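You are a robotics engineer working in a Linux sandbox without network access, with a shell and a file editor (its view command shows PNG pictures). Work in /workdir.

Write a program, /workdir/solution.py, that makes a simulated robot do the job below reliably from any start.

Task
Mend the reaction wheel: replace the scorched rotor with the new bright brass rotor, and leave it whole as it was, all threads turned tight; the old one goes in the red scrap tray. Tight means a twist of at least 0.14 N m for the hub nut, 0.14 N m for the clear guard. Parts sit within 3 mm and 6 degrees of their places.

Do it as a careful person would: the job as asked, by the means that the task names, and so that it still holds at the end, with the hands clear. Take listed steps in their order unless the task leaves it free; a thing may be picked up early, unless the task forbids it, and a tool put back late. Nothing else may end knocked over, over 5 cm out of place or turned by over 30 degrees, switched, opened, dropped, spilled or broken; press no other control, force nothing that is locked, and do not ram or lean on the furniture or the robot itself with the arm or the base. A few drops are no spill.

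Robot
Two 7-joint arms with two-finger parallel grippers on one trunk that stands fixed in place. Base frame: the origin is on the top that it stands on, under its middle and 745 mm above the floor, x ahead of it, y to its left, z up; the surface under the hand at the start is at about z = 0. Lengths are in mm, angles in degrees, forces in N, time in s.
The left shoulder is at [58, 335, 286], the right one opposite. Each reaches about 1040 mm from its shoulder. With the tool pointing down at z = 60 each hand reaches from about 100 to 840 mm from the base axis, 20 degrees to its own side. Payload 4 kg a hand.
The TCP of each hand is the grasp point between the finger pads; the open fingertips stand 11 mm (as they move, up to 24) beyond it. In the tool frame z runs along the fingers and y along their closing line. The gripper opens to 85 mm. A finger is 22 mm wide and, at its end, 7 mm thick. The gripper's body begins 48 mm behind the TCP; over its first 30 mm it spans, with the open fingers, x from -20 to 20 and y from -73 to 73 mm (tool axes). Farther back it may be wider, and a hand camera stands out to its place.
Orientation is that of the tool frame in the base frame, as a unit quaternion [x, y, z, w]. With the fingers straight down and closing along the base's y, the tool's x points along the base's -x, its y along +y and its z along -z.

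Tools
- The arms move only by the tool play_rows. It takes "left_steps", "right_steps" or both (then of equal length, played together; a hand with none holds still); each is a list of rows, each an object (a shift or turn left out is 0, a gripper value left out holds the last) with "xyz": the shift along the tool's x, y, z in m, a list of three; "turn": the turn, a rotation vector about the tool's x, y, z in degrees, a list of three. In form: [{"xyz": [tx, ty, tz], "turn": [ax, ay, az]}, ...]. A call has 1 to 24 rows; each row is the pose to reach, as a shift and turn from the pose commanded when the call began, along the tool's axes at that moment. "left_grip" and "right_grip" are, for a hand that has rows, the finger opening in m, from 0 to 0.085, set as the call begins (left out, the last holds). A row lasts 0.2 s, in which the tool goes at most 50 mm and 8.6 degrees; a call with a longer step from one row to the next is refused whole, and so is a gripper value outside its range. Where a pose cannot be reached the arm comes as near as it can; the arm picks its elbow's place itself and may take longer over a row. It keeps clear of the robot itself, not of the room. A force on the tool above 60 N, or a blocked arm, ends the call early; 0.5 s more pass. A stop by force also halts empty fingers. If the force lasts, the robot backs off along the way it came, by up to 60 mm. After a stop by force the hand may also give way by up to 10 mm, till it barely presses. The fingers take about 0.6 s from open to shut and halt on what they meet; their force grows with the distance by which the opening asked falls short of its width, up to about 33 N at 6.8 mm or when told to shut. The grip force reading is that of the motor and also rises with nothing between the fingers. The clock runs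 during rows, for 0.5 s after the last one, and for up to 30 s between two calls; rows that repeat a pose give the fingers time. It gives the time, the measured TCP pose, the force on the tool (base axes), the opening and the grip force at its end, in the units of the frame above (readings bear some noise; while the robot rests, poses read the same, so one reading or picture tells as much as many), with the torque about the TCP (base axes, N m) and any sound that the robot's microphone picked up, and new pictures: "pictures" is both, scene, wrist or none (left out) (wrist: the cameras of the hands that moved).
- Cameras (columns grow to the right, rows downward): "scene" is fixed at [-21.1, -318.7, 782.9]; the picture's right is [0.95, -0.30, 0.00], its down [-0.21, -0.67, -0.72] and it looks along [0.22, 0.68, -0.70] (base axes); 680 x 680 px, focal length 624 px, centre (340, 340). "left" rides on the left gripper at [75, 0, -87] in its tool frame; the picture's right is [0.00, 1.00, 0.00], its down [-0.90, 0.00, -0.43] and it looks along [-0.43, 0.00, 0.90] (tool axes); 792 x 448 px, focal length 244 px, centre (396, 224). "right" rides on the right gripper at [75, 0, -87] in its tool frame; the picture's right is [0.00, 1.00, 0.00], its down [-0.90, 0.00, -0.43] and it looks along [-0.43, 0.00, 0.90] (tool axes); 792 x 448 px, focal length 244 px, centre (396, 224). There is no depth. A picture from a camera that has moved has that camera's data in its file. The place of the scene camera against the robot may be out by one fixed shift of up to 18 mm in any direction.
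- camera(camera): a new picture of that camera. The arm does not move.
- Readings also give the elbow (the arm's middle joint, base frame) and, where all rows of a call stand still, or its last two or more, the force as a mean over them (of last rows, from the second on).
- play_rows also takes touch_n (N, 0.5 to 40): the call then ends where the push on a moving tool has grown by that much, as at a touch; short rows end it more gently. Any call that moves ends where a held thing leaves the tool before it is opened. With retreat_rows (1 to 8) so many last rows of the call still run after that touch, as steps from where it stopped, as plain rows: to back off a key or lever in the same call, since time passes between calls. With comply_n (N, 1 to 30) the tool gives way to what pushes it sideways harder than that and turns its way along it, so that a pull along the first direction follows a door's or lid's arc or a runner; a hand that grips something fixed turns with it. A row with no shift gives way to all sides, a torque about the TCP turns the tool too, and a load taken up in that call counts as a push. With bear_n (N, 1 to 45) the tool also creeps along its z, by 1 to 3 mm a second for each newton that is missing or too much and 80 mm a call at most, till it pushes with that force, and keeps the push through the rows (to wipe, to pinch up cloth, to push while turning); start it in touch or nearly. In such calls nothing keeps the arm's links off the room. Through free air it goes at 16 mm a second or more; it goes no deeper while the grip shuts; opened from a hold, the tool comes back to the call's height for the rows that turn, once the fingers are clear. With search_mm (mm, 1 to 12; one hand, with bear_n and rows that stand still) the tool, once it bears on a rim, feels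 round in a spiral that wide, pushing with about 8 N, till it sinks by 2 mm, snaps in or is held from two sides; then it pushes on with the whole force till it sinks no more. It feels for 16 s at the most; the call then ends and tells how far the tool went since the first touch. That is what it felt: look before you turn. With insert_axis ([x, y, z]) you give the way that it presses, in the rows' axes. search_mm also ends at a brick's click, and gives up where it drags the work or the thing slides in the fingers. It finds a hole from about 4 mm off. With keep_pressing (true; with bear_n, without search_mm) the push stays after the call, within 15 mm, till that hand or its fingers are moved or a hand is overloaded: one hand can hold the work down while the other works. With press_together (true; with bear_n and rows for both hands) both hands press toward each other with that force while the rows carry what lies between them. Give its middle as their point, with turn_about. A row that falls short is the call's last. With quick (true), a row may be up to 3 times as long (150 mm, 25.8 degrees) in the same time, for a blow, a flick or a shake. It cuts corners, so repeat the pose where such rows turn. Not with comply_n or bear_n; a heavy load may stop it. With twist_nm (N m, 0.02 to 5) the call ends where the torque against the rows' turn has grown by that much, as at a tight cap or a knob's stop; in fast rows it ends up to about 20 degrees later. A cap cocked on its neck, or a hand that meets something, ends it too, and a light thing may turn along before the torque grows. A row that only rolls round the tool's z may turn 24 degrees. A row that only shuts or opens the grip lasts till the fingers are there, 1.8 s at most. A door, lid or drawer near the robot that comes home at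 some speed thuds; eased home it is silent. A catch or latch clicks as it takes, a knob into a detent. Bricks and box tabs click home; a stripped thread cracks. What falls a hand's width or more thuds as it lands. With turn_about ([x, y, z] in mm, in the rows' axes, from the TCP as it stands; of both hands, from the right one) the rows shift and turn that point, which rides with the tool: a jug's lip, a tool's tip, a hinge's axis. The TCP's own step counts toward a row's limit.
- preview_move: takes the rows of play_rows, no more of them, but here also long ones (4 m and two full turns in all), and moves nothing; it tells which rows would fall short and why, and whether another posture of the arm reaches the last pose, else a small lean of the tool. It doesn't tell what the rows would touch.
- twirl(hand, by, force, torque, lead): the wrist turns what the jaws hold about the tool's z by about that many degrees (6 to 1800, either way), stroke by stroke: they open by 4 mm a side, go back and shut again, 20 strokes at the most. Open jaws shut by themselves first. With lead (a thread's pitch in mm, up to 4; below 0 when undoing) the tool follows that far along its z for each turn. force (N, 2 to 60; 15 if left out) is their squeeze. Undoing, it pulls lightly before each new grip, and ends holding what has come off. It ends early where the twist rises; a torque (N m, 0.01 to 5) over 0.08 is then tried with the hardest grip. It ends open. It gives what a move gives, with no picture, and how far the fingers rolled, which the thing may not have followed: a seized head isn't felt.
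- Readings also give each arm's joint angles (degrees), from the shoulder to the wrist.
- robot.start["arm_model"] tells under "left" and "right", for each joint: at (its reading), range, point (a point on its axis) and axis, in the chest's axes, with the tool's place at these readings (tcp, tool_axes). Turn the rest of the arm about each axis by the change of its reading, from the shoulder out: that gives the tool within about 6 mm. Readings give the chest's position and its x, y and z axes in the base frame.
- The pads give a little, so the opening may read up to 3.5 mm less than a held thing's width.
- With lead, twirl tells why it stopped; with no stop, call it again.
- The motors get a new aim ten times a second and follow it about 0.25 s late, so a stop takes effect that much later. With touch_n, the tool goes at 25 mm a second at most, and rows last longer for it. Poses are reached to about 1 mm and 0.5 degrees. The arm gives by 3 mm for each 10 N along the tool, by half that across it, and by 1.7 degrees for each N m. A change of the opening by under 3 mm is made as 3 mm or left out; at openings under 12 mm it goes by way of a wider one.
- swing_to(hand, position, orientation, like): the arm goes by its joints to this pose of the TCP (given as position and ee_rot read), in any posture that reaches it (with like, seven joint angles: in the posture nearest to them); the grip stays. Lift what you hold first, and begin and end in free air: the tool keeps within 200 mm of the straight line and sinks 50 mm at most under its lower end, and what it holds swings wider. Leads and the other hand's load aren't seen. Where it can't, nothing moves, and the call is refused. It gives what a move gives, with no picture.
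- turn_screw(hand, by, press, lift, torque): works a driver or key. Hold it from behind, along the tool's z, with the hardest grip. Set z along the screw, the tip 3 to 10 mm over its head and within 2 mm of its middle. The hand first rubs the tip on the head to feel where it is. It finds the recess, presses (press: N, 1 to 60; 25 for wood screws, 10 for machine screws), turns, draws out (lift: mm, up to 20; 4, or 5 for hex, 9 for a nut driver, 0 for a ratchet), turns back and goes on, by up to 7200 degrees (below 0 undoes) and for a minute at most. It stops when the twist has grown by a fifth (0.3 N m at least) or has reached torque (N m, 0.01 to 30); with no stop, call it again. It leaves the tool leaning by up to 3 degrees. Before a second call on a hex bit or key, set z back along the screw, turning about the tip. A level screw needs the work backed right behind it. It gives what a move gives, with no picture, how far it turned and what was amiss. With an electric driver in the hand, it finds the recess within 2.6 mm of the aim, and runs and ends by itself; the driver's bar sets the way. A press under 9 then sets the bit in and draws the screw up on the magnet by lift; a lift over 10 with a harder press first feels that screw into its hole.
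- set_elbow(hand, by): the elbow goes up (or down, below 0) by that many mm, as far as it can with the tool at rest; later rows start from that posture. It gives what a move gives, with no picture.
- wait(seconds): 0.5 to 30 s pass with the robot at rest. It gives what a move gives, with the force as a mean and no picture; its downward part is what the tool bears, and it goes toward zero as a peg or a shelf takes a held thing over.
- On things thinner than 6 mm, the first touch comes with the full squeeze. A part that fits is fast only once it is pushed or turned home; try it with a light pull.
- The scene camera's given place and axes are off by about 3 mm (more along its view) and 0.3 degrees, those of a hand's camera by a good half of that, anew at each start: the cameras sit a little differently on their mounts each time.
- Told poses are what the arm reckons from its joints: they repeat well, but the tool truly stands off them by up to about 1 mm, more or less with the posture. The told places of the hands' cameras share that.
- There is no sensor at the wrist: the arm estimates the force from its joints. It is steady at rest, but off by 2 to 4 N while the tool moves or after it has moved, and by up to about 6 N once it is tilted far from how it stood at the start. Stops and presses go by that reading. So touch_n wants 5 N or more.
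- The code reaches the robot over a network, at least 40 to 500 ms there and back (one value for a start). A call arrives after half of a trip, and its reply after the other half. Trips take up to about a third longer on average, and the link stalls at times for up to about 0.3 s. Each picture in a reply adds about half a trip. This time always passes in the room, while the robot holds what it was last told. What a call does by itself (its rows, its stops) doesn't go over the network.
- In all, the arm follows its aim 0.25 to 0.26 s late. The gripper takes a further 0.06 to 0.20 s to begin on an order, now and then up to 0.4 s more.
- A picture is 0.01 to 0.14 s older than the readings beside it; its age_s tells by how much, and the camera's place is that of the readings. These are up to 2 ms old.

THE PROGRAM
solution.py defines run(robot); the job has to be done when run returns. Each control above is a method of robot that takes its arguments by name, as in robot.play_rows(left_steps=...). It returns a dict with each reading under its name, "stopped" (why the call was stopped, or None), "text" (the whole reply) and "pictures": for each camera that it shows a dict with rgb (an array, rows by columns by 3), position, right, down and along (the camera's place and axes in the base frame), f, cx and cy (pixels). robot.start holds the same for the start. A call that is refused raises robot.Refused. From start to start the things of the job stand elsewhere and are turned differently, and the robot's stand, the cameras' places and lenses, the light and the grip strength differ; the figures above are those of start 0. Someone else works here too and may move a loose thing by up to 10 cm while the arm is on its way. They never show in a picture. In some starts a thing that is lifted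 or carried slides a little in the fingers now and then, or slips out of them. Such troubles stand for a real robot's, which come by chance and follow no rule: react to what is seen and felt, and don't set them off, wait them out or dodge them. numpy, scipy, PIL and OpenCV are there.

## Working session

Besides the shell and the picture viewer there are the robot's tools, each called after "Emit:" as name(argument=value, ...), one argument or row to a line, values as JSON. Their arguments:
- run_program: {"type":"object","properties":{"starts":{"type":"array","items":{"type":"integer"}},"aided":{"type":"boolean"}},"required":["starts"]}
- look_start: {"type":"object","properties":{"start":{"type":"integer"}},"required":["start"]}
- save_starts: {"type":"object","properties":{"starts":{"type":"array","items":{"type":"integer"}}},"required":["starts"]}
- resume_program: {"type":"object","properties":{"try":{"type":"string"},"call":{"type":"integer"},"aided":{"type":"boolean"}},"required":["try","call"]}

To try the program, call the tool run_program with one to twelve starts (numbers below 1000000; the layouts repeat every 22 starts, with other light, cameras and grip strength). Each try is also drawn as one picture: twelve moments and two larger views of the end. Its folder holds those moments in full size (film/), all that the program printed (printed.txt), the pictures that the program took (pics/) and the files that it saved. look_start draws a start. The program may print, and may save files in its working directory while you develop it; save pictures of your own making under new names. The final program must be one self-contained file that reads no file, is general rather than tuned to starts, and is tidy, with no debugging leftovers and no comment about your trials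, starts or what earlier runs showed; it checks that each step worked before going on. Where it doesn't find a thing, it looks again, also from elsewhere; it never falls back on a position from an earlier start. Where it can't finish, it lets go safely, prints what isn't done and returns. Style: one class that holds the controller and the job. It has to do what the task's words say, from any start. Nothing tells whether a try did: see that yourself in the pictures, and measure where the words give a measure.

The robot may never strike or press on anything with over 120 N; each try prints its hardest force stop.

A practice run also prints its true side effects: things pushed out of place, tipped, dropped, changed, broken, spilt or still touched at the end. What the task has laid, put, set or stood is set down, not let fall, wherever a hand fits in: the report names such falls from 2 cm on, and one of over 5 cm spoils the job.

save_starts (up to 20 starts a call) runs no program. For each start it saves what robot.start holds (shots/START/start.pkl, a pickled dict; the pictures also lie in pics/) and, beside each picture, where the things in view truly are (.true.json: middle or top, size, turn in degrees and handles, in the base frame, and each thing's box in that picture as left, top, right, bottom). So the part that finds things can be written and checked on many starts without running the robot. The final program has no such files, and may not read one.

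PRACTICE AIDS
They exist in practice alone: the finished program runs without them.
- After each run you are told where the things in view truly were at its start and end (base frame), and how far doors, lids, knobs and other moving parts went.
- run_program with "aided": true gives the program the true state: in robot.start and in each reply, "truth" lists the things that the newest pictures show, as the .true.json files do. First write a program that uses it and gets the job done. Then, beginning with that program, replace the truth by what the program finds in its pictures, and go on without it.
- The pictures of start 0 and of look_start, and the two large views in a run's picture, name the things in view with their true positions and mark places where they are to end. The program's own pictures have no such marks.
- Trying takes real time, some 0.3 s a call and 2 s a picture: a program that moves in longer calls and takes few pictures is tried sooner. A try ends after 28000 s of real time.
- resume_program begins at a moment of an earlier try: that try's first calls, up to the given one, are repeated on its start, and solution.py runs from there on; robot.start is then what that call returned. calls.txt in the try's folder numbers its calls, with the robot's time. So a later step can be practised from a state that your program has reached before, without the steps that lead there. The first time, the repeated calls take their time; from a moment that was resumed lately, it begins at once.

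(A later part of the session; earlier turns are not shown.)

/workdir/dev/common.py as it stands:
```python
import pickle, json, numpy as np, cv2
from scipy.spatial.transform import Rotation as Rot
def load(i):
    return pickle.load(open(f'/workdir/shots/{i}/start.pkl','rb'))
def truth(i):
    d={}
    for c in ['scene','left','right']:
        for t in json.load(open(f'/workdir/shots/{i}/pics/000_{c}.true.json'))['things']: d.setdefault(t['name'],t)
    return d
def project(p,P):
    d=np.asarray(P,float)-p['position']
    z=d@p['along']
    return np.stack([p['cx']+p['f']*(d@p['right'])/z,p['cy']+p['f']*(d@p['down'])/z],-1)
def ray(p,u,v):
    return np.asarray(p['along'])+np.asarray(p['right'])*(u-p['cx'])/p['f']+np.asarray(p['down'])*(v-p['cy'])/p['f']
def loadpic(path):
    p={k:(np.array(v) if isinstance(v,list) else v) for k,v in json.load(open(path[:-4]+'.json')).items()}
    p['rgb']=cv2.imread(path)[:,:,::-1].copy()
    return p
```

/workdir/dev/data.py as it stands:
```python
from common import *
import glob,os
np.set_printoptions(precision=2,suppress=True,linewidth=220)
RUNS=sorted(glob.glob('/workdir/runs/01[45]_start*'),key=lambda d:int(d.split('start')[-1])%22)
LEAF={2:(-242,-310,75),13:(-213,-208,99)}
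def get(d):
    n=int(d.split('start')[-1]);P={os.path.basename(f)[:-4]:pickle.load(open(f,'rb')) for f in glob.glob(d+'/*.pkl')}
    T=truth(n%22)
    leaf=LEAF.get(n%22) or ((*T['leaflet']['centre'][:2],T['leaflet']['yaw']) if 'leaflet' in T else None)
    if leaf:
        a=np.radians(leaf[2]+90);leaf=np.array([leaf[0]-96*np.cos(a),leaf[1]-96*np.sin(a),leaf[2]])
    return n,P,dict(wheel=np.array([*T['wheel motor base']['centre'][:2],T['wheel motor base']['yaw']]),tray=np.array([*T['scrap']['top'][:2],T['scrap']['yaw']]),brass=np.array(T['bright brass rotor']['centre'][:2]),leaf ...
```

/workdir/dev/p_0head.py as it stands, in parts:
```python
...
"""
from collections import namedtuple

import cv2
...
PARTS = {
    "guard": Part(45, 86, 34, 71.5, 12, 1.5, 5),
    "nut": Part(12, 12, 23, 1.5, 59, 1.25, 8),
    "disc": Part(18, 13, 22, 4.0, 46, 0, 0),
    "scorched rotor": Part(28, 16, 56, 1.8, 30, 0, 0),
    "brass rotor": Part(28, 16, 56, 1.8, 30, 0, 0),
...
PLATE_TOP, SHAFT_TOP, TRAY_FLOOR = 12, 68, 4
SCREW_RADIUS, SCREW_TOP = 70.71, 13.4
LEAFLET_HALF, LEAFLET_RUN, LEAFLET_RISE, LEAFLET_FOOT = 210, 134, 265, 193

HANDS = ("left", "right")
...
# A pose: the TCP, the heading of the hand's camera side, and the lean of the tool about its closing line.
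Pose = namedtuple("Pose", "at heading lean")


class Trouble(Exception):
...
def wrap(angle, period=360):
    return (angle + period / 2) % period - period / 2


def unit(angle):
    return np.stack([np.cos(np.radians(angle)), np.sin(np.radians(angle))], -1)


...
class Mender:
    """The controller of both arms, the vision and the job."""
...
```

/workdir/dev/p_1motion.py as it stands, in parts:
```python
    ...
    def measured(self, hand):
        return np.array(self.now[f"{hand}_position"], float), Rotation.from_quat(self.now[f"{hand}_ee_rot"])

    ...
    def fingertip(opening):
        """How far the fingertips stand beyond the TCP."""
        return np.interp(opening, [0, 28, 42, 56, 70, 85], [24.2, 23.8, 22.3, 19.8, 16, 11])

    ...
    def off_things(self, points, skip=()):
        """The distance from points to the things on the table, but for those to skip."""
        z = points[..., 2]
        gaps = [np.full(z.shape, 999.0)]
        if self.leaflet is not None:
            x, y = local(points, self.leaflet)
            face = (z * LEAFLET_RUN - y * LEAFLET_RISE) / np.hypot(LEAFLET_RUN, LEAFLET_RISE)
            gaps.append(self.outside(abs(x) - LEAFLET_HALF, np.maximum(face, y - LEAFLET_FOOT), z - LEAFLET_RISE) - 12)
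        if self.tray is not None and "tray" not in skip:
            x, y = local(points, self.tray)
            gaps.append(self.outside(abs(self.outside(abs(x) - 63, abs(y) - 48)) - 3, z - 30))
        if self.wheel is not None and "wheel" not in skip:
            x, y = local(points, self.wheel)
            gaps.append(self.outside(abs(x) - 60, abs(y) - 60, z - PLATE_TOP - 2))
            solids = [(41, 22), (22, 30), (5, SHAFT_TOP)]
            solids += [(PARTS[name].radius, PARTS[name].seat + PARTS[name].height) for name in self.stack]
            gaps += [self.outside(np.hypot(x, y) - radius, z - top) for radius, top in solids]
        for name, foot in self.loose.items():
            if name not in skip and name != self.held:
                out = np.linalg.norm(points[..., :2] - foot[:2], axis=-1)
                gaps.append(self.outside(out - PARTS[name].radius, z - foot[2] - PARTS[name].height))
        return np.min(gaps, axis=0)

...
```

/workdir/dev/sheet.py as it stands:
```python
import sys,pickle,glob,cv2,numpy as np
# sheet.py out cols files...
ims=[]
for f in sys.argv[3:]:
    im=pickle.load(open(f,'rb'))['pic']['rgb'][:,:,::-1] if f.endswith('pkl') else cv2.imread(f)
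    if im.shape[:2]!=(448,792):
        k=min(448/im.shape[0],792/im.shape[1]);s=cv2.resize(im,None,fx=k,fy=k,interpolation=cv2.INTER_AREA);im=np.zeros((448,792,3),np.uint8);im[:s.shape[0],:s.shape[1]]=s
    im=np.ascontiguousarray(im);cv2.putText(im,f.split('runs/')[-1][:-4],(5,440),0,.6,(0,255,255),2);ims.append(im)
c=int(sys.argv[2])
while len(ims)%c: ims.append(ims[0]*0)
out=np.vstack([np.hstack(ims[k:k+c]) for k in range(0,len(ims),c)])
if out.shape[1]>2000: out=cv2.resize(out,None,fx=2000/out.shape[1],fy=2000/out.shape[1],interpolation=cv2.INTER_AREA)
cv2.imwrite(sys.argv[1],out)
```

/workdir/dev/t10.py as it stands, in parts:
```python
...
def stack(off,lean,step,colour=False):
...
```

View /workdir/tmp/s.png

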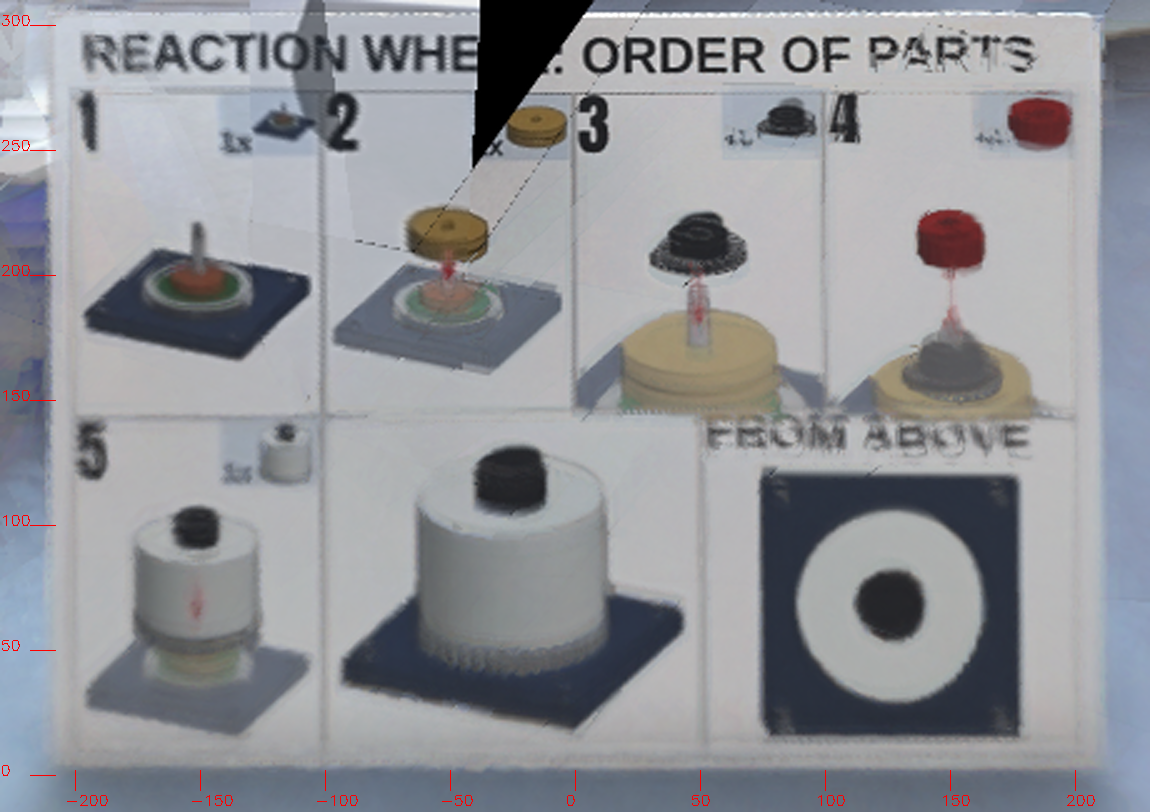

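View /workdir/tmp/s2.png

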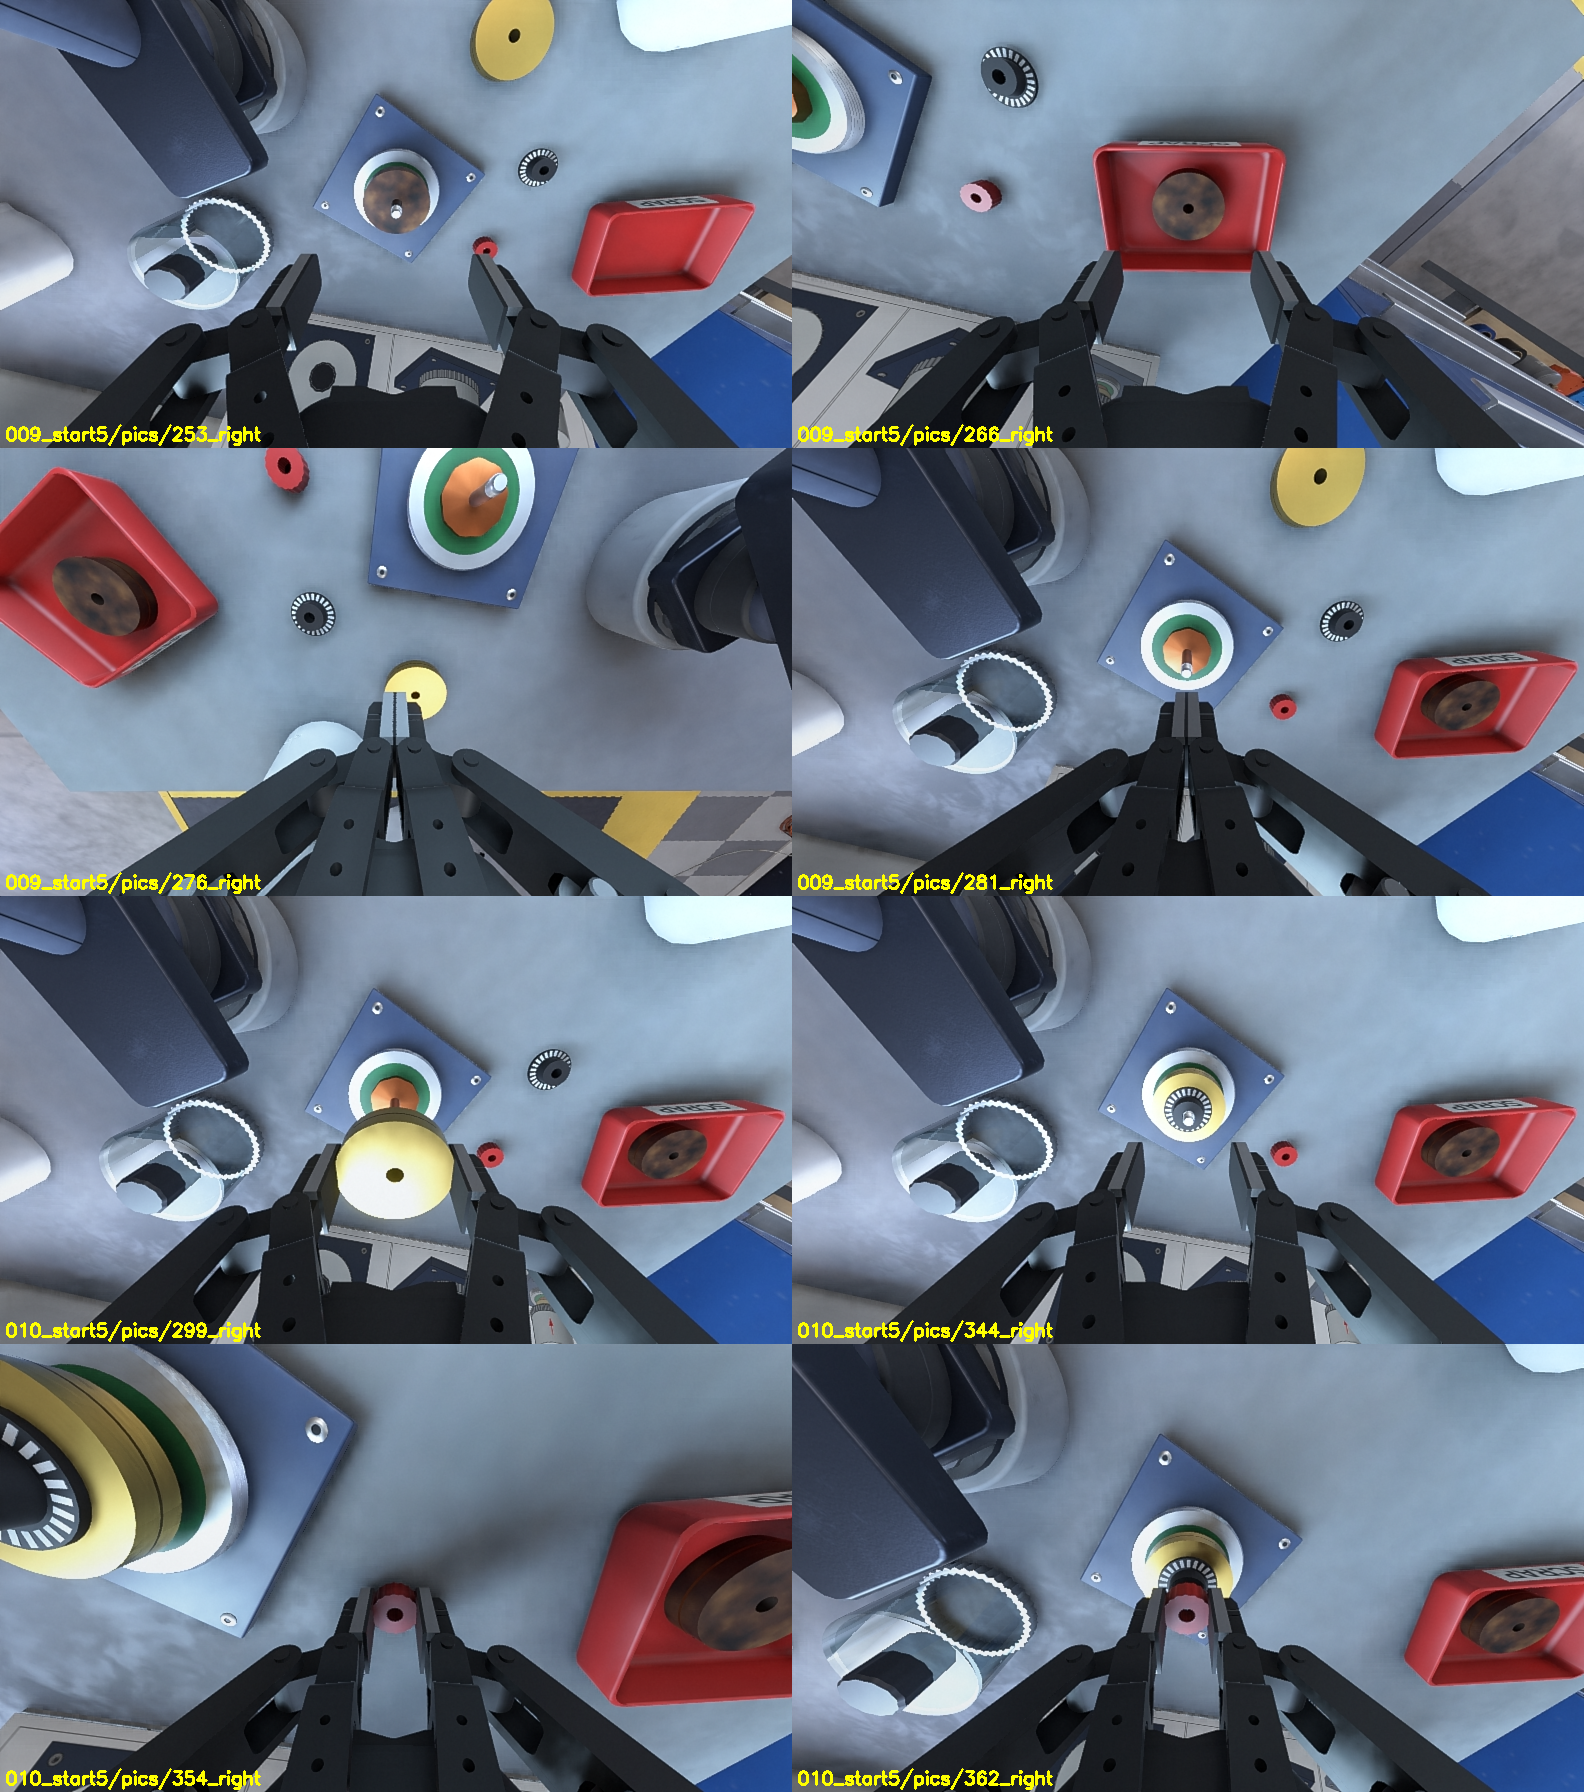

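```bash
cd /workdir
cat > dev/p_2vision.py <<'E'

    # ---------------------------------------------------------------- pictures

    def snap(self):
        """A new view from the working hand's camera, with what the hand and its load hide blanked out."""
        self.now = self.robot.camera(camera=self.hand)
        return self.view(self.hand)

    def view(self, hand):
        picture = self.now["pictures"][hand]
        axes = np.stack([picture[axis] for axis in ("right", "down", "along")], 1)
        view = View(hand, np.array(picture["position"], float), axes, picture["f"],
                    np.array([picture["cx"], picture["cy"]]) - 0.5, np.log(picture["rgb"].astype(np.float32) + 12))
        opening = self.now[f"{hand}_gripper_width"]
        half, tip = opening / 2, self.fingertip(opening)
        finger = np.array([(13, half - 3, tip + 2), (13, half + 11, tip + 2), (-13, half - 3, tip), (-13, half - 6, -48),
                           (22, half + 16, tip - 34), (22, half + 34, tip - 60), (22, 80, -75), (22, 0, -75)])
        solids = [finger, finger * [1, -1, 1], [(x, y, z) for x in (-25, 22) for y in (-50, 50) for z in (-80, -46)]]
        if self.held and hand == self.hand:
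            part = PARTS[self.held]
            solids.append([(*(part.radius + 4) * unit(angle), tip + part.tip + z)
                           for angle in range(0, 360, 20) for z in (3, -part.height)])
        at, turn = self.measured(hand)
        for solid in solids:
            corners = self.project(view, at + turn.apply(solid)).round().astype(np.int32)
            cv2.fillConvexPoly(view.logs, cv2.convexHull(corners), (np.nan,) * 3)
        return view

    def project(self, view, points, mount=None):
        """The pixels of points in a view, allowing for how the camera sits on its mount."""
        mount = self.mount[view.hand] if mount is None else mount
        axes = view.axes @ Rotation.from_rotvec(mount[3:], degrees=True).as_matrix()
        rays = (np.float32(points) - np.float32(view.position + view.axes @ mount[:3])) @ np.float32(axes)
        return np.float32(view.centre) + view.f * rays[..., :2] / np.maximum(rays[..., 2:], 1)

    def sample(self, view, image, points):
        """The values of a view's image at points of the room; NaN where they aren't seen."""
        pixels = np.float32(self.project(view, points)).reshape(len(points), -1, 2)
        values = cv2.remap(image, pixels, None, cv2.INTER_LINEAR, borderValue=(np.nan,) * 4)
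        return values.reshape(points.shape[:-1] + image.shape[2:])

    @staticmethod
    def shade(view, tint, blur=0.7):
        """One mix of a view's log colours, as a grey image."""
        return cv2.GaussianBlur(view.logs @ np.float32(TINTS[tint]), (0, 0), blur)

    @staticmethod
    def grid(middle, reach, step, height=0.0):
        """A square of points on a level plane."""
        line = np.arange(-(reach // step), reach // step + 1) * step
        x, y = np.meshgrid(middle[0] + line, middle[1] + line, indexing="ij")
        return np.float32(np.stack([x, y, np.full_like(x, height, float)], -1))

    @staticmethod
    def peaks(scores, apart, count):
        """The indices of the highest scores that lie some cells apart."""
        scores = np.float32(np.nan_to_num(scores, nan=-9))
        tops = np.argwhere(scores >= cv2.dilate(scores, np.ones((2 * apart + 1,) * 2, np.uint8)))
        return [tuple(top) for top in tops[np.argsort(-scores[tuple(tops.T)])[:count]]]

    # ---------------------------------------------------------------- finders

    def blobs(self, views, blob, middle, reach, count=6):
        """Round things that stand out from what is around them, as (score, xy), the best first."""
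        step = max(blob.inside / 6, 2) if reach > 40 else 1
        cells = self.grid(middle, reach, min(step, 6))
        around = np.float32(np.c_[unit(np.arange(0, 360, 22.5)), np.zeros(16)])
        scores = 0
        for view in views:
            image = self.shade(view, blob.tint)
            facing = (view.position - cells) @ around.T > blob.outside
            edges = cells[:, :, None] + blob.outside * around
            edges[..., 2] = np.where(facing, blob.foot, blob.top)
            contrast = (self.sample(view, image, cells[:, :, None] + blob.inside * around + [0, 0, blob.top])
                        - self.sample(view, image, edges))
            ranked = np.sort(np.nan_to_num(np.clip(contrast, -0.2, 1), nan=-0.2), axis=-1)
            scores = scores + np.maximum(ranked[..., 3:9].mean(-1), 0)
        scores = cv2.GaussianBlur(np.float32(scores), (0, 0), 1)
        return [(scores[top], np.float64(cells[top][:2])) for top in self.peaks(scores, 6, count)]

    def matches(self, looks, stencil, guess, reach, step, turns, count=1):
        """The places (x, y, turn) at which a stencil of (x, y, z, value) fits the images, as (score, place)."""
        cells = self.grid(guess, reach, step)
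        scores = np.zeros((len(turns), *cells.shape[:2]))
        for score, turn in zip(scores, turns):
            points = cells[:, :, None] + np.float32(Rotation.from_euler("z", turn, degrees=True).apply(stencil[:, :3]))
            for view, image in looks:
                values = self.sample(view, image, points)
                seen = np.float32(np.isfinite(values))
                values, share = np.nan_to_num(values), np.maximum(seen.sum(-1, keepdims=True), 1)
                values = (values - values.sum(-1, keepdims=True) / share) * seen
                wanted = (np.float32(stencil[:, 3]) - (seen @ np.float32(stencil[:, 3:])) / share) * seen
                spread = ((values ** 2).sum(-1) + 0.01 * len(stencil)) * ((wanted ** 2).sum(-1) + 1e-3)
                score += np.maximum((values * wanted).sum(-1) / np.sqrt(spread), 0) ** 3 * seen.mean(-1)
        best = scores.max(0)
        return [(best[top], np.array([*cells[top][:2], turns[scores[:, top[0], top[1]].argmax()]], float))
                for top in self.peaks(best, 4, count)]

    def refined(self, looks, stencil, place, reach, swing):
        """The best fit of a stencil near a place, as (score, place), found in ever finer steps."""
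        while True:
            score, place = self.matches(looks, stencil, place, reach, reach / 4, place[2] + np.linspace(-1, 1, 7) * swing)[0]
            if reach < 3:
                return score, place
            reach, swing = reach / 2.5, swing / 2.5

    def find_wheel(self, views, middle, reach):
        """The wheel's plate, known by its bright screws in dark blue corners, as (score, place)."""
        corner = [(50, 50, SCREW_TOP, 3)] + [(x, y, PLATE_TOP, 0) for x, y in (
            (56, 42), (42, 56), (57, 57), (42, 42), (54, 30), (30, 54), (54, 14), (14, 54))]
        corner += [(x, y, 6, 1) for x, y in ((72, 45), (45, 72), (72, 15), (15, 72))]
        stencil = np.array([(x * a, y * b, z, value) for x, y, z, value in corner for a in (-1, 1) for b in (-1, 1)])
        looks = [(view, self.shade(view, "pale")) for view in views]
        found = [self.matches(looks, stencil, xy, 24, 3, np.arange(0, 90, 4))[0]
                 for _, xy in self.blobs(views, PLATE, middle, reach)]
        return self.refined(looks, stencil, max(found, key=lambda fit: fit[0])[1], 4, 3)

    def find_tray(self, views, middle, reach):
        """The red tray, as (score, place)."""
        stencil = []
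        for inset, value in ((10, 1), (4, 1), (-4, 0), (-10, 0)):
            for share in np.linspace(-0.85, 0.85, 5):
                for side, (z, taper) in itertools.product((-1, 1), ((30, 0), (3, 2))):
                    stencil += [(side * (65 - taper - inset), share * 50, z, value),
                                (share * 65, side * (50 - taper - inset), z, value)]
        stencil = np.array(stencil)
        looks = [(view, np.minimum(self.shade(view, "red"), 0.6)) for view in views]
        found = [self.matches(looks, stencil, xy, 30, 6, np.arange(0, 180, 12))[0]
                 for _, xy in self.blobs(views, TRAY, middle, reach, count=3)]
        return self.refined(looks, stencil, max(found, key=lambda fit: fit[0])[1], 6, 8)

    def find_leaflet(self, views, middle, reach):
        """The leaflet, known by its drawing of the wheel from above and the other dark drawings, as (score, place)."""
        eye = [(0, 0, 0)] + [(*26 * unit(a), 1) for a in range(0, 360, 60)] + [(*48 * unit(a), 0) for a in range(20, 360, 45)]
        face = eye + [(*radius * unit(a), value) for radius, value in ((9, 0), (19, 1), (33, 1), (43, 0))
                      for a in range(0, 360, 45)]
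        for share, side, (out, value) in itertools.product((-40, -15, 15, 40), (-1, 1), ((47, 0), (57, 1))):
            face += [(side * out, share, value), (share, side * out, value)]
        for u, v, radius in LEAFLET_MARKS:
            face += [(*(u, v) + out * unit(a), value) for out, value in ((radius - 5, 0), (radius + 7, 1))
                     for a in range(0, 360, 60)]
        lean = np.radians(LEAFLET_LEAN)
        stencil = np.array([(u, v * np.sin(lean), (v + LEAFLET_EYE[1]) * np.cos(lean), value) for u, v, value in face])
        looks = [(view, self.shade(view, "light", 1.0)) for view in views]
        rough = self.matches(looks, stencil[:len(eye)], middle, reach, 9, np.arange(0, 360, 20), count=5)
        found = [self.matches(looks, stencil, place, 9, 3, place[2] + np.arange(-36, 37, 3))[0] for _, place in rough]
        score, place = self.refined(looks, stencil, max(found, key=lambda fit: fit[0])[1], 4, 3)
        place[:2] -= LEAFLET_EYE[0] * unit(place[2]) + LEAFLET_EYE[1] * np.sin(lean) * unit(place[2] + 90)
        return score, place
E
python3 - <<'E'
p='dev/p_0head.py';s=open(p).read()
s=s.replace("from collections import namedtuple\n","import itertools\nfrom collections import namedtuple\n")
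s=s.replace("""LEAFLET_HALF, LEAFLET_RUN, LEAFLET_RISE, LEAFLET_FOOT = 210, 134, 265, 193
""","""
# The leaflet is a board that leans back; its drawings are given across and up its face, from the middle of its
# foot (the wheel from above) and from there (the other dark ones, with their radius).
LEAFLET_HALF, LEAFLET_LEAN, LEAFLET_RISE, LEAFLET_FOOT = 210, 29.5, 266, 195
LEAFLET_EYE = 126, 68
LEAFLET_MARKS = (-152, 50, 14), (-278, 31, 9), (-77, 144, 14), (24, 146, 13)

# Mixes of the logarithms of red, green and blue.
TINTS = {"light": (0.33, 0.33, 0.33), "dark": (-0.33, -0.33, -0.33), "pale": (0.6, 0.6, -0.5), "navy": (-0.6, -0.6, 0.9),
         "red": (1, -0.8, -0.2), "yellow": (0.2, 0.8, -1), "brown": (-0.4, 0.6, -1)}
# A round thing as it looks: its tint at one radius differs from that at another; the heights of its foot and top.
Blob = namedtuple("Blob", "tint inside outside foot top")
PLATE = Blob("navy", 54, 94, 0, 12)
TRAY = Blob("red", 40, 96, 0, 30)
BLOBS = {
    "guard": Blob("light", 43.5, 50, 3, 6),
    "nut": Blob("red", 8, 16, 0, 12),
    "disc": Blob("dark", 9, 22, 0, 7),
    "scorched rotor": Blob("brown", 22, 34, 0, 16),
    "brass rotor": Blob("yellow", 22, 34, 0, 16),
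}
""")
s=s.replace('''Pose = namedtuple("Pose", "at heading lean")
''','''Pose = namedtuple("Pose", "at heading lean")
View = namedtuple("View", "hand position axes f centre logs")
''')
open(p,'w').write(s)
p='dev/p_1motion.py';s=open(p).read()
s=s.replace("face = (z * LEAFLET_RUN - y * LEAFLET_RISE) / np.hypot(LEAFLET_RUN, LEAFLET_RISE)","face = np.stack([-y, z], -1) @ unit(LEAFLET_LEAN)")
open(p,'w').write(s)
E
cd dev && cat >> data.py <<'E'
exec(''.join(open(f).read() for f in sorted(glob.glob('/workdir/dev/p_*.py'))))
class R: pass
def mender(n):
    r=R();r.start=load(n%22);return Mender(r)
def view(m,P,k):
    m.now=dict(P[k]['st'],pictures={P[k]['cam']:P[k]['pic']});return m.view(P[k]['cam'])
E
cat > t11.py <<'E'
from data import *
import time
for d in RUNS:
    n,P,T=get(d);m=mender(n)
    V=[view(m,P,k) for k in ('back_'+m.far,'up_'+m.near,'back_'+m.near,'rest')]
    t0=time.time();sw,w=m.find_wheel(V,(100,0),680);t1=time.time();st,t=m.find_tray(V,(100,0),680);t2=time.time()
    b=m.blobs(V,BLOBS['brass rotor'],(100,0),680);t3=time.time();sl,l=m.find_leaflet(V,w,560);t4=time.time()
    e=lambda a,b,p:np.r_[a[:2]-b[:2],wrap(a[2]-b[2],p)].round(0)
    print(n,'W %.2f'%sw,e(w,T['wheel'],90),'T %.2f'%st,e(t,T['tray'],180),'B %.2f %.2f'%(b[0][0],b[1][0]),(b[0][1]-T['brass']).round(0),'L %.2f'%sl,l.round(0) if T['leaf'] is None else e(l,T['leaf'],360),np.diff([t0,t1,t2,t3,t4]).round(1))
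E
python3 t11.py
```

```text
Traceback (most recent call last):
  File "/workdir/dev/t11.py", line 5, in <module>
    V=[view(m,P,k) for k in ('back_'+m.far,'up_'+m.near,'back_'+m.near,'rest')]
       ~~~~^^^^^^^
  File "/workdir/dev/data.py", line 18, in view
    m.now=dict(P[k]['st'],pictures={P[k]['cam']:P[k]['pic']});return m.view(P[k]['cam'])
                                                                     ~~~~~~^^^^^^^^^^^^^
  File "<string>", line 472, in view
KeyError: 'right_gripper_width'
```

```bash
cd /workdir/dev && python3 -c "
from data import *
n,P,T=get(RUNS[0]);s=P['rest']['st'];print(s.keys());print(s['text'][:600]);print({k:v for k,v in P['rest']['pic'].items() if k!='rgb'})"
```

```text
dict_keys(['stopped', 'text', 'taken', 'truth'])
taken
{'position': array([ 58.7, 714.4, 487.4]), 'right': array([1., 0., 0.]), 'down': array([ 0.  , -0.9 ,  0.43]), 'along': array([ 0.  , -0.43, -0.9 ]), 'f': 243.5, 'cx': 396.0, 'cy': 224.0, 'age_s': 0.014}
```

```bash
cd /workdir && python3 - <<'E'
p='dev/p_2vision.py';s=open(p).read()
s=s.replace('''        self.now = self.robot.camera(camera=self.hand)
        return self.view(self.hand)

    def view(self, hand):
        picture = self.now["pictures"][hand]
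''','''        return self.view(self.hand, self.robot.camera(camera=self.hand)["pictures"][self.hand])

    def view(self, hand, picture):
''')
s=s.replace("if self.held and hand == self.hand:","if self.held:")
open(p,'w').write(s)
p='dev/data.py';s=open(p).read()
s=s[:s.index("def view(")]+'''def fake(m,h,p,w=85):
    s=m.robot.start;q=s['pictures'][h];A=lambda p:np.stack([p[k] for k in('right','down','along')],1)
    R0=Rot.from_quat(s[h+'_ee_rot']).as_matrix();off=R0.T@(q['position']-s[h+'_position']);Rm=A(p)@A(q).T@R0
    Rm=Rot.from_matrix(Rm);m.now=dict(m.now,**{h+'_position':p['position']-Rm.apply(off),h+'_ee_rot':Rm.as_quat(),h+'_gripper_width':w});m.hand=h
    return m.view(h,p)
def view(m,P,k): return fake(m,P[k]['cam'],P[k]['pic'])
'''
open(p,'w').write(s)
E
cd dev; python3 t11.py; python3 -c "
from data import *
for i in range(0,22,3):
    s=load(i);q=s['pictures']['right'];R0=Rot.from_quat(s['right_ee_rot']).as_matrix();print(R0.T@(q['position']-s['right_position']),R0.T@q['along'],q['f'],q['rgb'].shape)"
```

```text
22 W 0.86 [-2.  0. -0.] T 0.68 [ 2. -1.  1.] B 1.22 0.26 [ 0. -1.] L 2.22 [-1.  1. -0.] [0.8 0.5 1.  1.1]
23 W 0.84 [1. 1. 0.] T 0.92 [-0.  2.  1.] B 1.18 0.18 [ 5. -2.] L 1.45 [0. 2. 0.] [0.7 0.5 1.  1. ]
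2 W 0.33 [-1.  3.  0.] T 1.18 [2. 2. 1.] B 1.62 0.19 [-0. -1.] L 0.59 [ 3.  1. -1.] [0.7 0.5 1.  1.1]
25 W 0.80 [0. 4. 0.] T 1.12 [-2.  2.  0.] B 1.21 0.25 [0. 4.] L 1.54 [ 1.  4. -0.] [0.7 0.5 1.  1. ]
4 W 0.51 [ 5. -4.  0.] T 0.70 [-1. -1.  0.] B 0.74 0.20 [ 5. -2.] L 0.94 [  2. -10.   0.] [0.6 0.5 0.9 1. ]
5 W 0.74 [ 4. -2. -0.] T 1.04 [ 3.  1. -0.] B 1.13 0.18 [ 5. -1.] L 1.65 [0. 2. 0.] [0.7 0.5 0.9 1.1]
6 W 0.44 [-5.  4. -0.] T 0.98 [ 0.  1. -1.] B 1.00 0.28 [ 0. -1.] L 1.64 [-4.  2.  1.] [0.7 0.5 1.  1.1]
7 W 0.92 [-1. -3.  0.] T 1.01 [-1. -1. -0.] B 1.21 0.30 [-1. -3.] L 1.52 [-2.  1.  0.] [0.8 0.5 1.  1. ]
8 W 0.62 [-2. -2. -0.] T 0.89 [-1. -1.  0.] B 1.24 0.22 [-3. -2.] L 0.16 [   1. -245. -136.] [0.8 0.6 1.  1. ]
9 W 0.62 [-4. -2.  0.] T 0.70 [-1. -0.  0.] B 1.25 0.20 [-2.  0.] L 0.13 [-174.  -29.   62.] [0.7 0.5 1.  1.1]
32 W 0.44 [-3.  1. -1.] T 1.08 [0. 0. 1.] B 1.58 0.19 [ 0. -2.] L 0.10 [-184. -424.   69.] [0.7 0.5 0.9 1.1]
11 W 1.02 [ 0. -1. -0.] T 1.05 [-1.  0.  0.] B 1.16 0.23 [-1.  1.] L 1.78 [-2.  3. -0.] [0.7 0.5 1.  1.1]
12 W 0.74 [-1. -1.  0.] T 1.17 [-0. -1. -0.] B 1.23 0.28 [-3.  0.] L 1.42 [-1.  3. -0.] [0.7 0.5 1.  1. ]
13 W 0.07 [  75. -451.   -3.] T 1.14 [-0. -2. -0.] B 1.51 0.18 [ 2. -0.] L 0.02 [ 344. -769.   21.] [0.7 0.5 0.9 1. ]
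14 W 0.83 [-3. -0.  0.] T 1.05 [ 1. -1. -0.] B 1.17 0.33 [-2.  0.] L 1.48 [-4.  3.  1.] [0.7 0.5 1.  1.1]
15 W 0.80 [-1. -1.  0.] T 0.88 [ 0. -1.  3.] B 1.16 0.35 [ 0. -1.] L 1.39 [ 1. -2. -1.] [0.7 0.5 1.  1. ]
16 W 1.08 [ 1. -3.  0.] T 1.08 [-0.  0.  0.] B 1.25 0.25 [2. 2.] L 1.48 [-1.  3.  0.] [0.7 0.5 1.  1. ]
17 W 0.74 [ 0.  0. -0.] T 0.62 [-2. -1. -0.] B 1.16 0.24 [-0.  2.] L 1.43 [-3.  1.  0.] [0.7 0.5 1.  1. ]
18 W 0.94 [ 0. -0.  0.] T 0.88 [-2. -2.  0.] B 1.20 0.31 [-3.  2.] L 1.49 [ 1.  0. -1.] [0.7 0.5 1.  1.1]
19 W 0.58 [ 2. -1.  0.] T 0.86 [-2. -1.  0.] B 1.40 0.32 [ 1. -1.] L 1.30 [-2. -3.  0.] [0.7 0.5 1.  1.1]
20 W 0.57 [ 1.  0. -1.] T 1.03 [ 1. -0. -0.] B 1.14 0.25 [-1.  2.] L 1.23 [-0.  4.  0.] [0.7 0.5 1.1 1.1]
21 W 0.78 [0. 1. 0.] T 1.07 [1. 1. 0.] B 1.69 0.34 [-1.  2.] L 1.53 [-2.  1.  0.] [0.7 0.5 1.  1. ]
[ 75.    -0.72 -87.8 ] [-0.43 -0.    0.9 ] 243.5 (448, 792, 3)
[ 75.5   0.5 -87.7] [-0.43  0.    0.9 ] 243.5 (448, 792, 3)
[ 75.9  -0.2 -87.9] [-0.43  0.    0.9 ] 243.5 (448, 792, 3)
[ 75.5  -1.4 -87.5] [-0.43  0.    0.9 ] 243.5 (448, 792, 3)
[ 75.6  -0.2 -87.5] [-0.43  0.    0.9 ] 243.5 (448, 792, 3)
[ 75.2   -0.72 -87.7 ] [-0.43 -0.    0.9 ] 243.5 (448, 792, 3)
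[ 74.4    0.18 -87.9 ] [-0.43  0.    0.9 ] 243.5 (448, 792, 3)
[ 74.58  -0.82 -88.05] [-0.43 -0.    0.9 ] 243.5 (448, 792, 3)
```

```bash
cd /workdir && python3 dev/sheet.py tmp/s.png 2 runs/014_start13/{back_left,back_right,rest}.pkl runs/014_start9/{back_left,rest}.pkl runs/015_start32/rest.pkl runs/014_start8/{rest,up_left}.pkl; cd dev; cat > t12.py <<'E'
from data import *
for d in RUNS:
    n,P,T=get(d);m=mender(n)
    V=[view(m,P,k) for k in ('back_'+m.far,'up_'+m.near,'back_'+m.near,'rest')]
    b=m.blobs(V,PLATE,(100,0),680,12);print(n,[(round(float(s),2),int(np.linalg.norm(xy-T['wheel'][:2]))) for s,xy in b[:7]])
E
python3 t12.py
```

```text
22 [(0.63, 5), (0.43, 329), (0.15, 193), (0.11, 503), (0.1, 685), (0.09, 82), (0.08, 338)]
23 [(0.46, 1), (0.26, 514), (0.22, 505), (0.22, 919), (0.1, 525), (0.09, 449), (0.08, 310)]
2 [(0.26, 5), (0.13, 438), (0.13, 241), (0.12, 907), (0.12, 781), (0.1, 575), (0.1, 662)]
25 [(0.48, 3), (0.33, 369), (0.25, 381), (0.17, 287), (0.16, 347), (0.12, 869), (0.12, 97)]
4 [(0.46, 2), (0.15, 526), (0.11, 811), (0.09, 196), (0.09, 538), (0.07, 110), (0.07, 544)]
5 [(0.46, 2), (0.26, 556), (0.2, 571), (0.19, 783), (0.11, 748), (0.11, 545), (0.1, 596)]
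6 [(0.52, 1), (0.3, 427), (0.2, 428), (0.17, 668), (0.11, 622), (0.11, 398), (0.1, 490)]
7 [(0.62, 2), (0.4, 394), (0.25, 255), (0.25, 454), (0.2, 424), (0.15, 932), (0.13, 399)]
8 [(0.45, 4), (0.24, 377), (0.23, 357), (0.22, 413), (0.17, 879), (0.13, 83), (0.11, 248)]
9 [(0.51, 5), (0.24, 597), (0.12, 525), (0.12, 777), (0.09, 348), (0.09, 230), (0.08, 431)]
32 [(0.21, 3), (0.09, 433), (0.08, 1163), (0.08, 688), (0.08, 521), (0.06, 309), (0.06, 479)]
11 [(0.52, 2), (0.34, 426), (0.24, 478), (0.19, 916), (0.13, 421), (0.09, 577), (0.08, 420)]
12 [(0.62, 3), (0.34, 404), (0.2, 226), (0.18, 733), (0.13, 399), (0.13, 898), (0.12, 434)]
13 [(0.39, 479), (0.13, 834), (0.12, 778), (0.12, 943), (0.09, 479), (0.09, 461), (0.07, 448)]
14 [(0.58, 4), (0.25, 364), (0.24, 302), (0.24, 349), (0.18, 312), (0.17, 962), (0.1, 379)]
15 [(0.55, 5), (0.26, 403), (0.24, 376), (0.23, 339), (0.22, 960), (0.11, 107), (0.1, 273)]
16 [(0.46, 1), (0.44, 298), (0.25, 331), (0.24, 370), (0.21, 265), (0.19, 969), (0.18, 810)]
17 [(0.55, 3), (0.41, 426), (0.16, 252), (0.15, 471), (0.11, 845), (0.11, 466), (0.09, 475)]
18 [(0.56, 3), (0.4, 407), (0.29, 226), (0.24, 457), (0.22, 443), (0.13, 922), (0.13, 405)]
19 [(0.52, 2), (0.26, 462), (0.25, 501), (0.18, 222), (0.12, 72), (0.12, 258), (0.1, 861)]
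20 [(0.28, 53), (0.28, 3), (0.25, 669), (0.23, 476), (0.2, 424), (0.18, 410), (0.12, 613)]
21 [(0.52, 2), (0.32, 504), (0.24, 533), (0.24, 263), (0.16, 838), (0.16, 502), (0.14, 377)]
```

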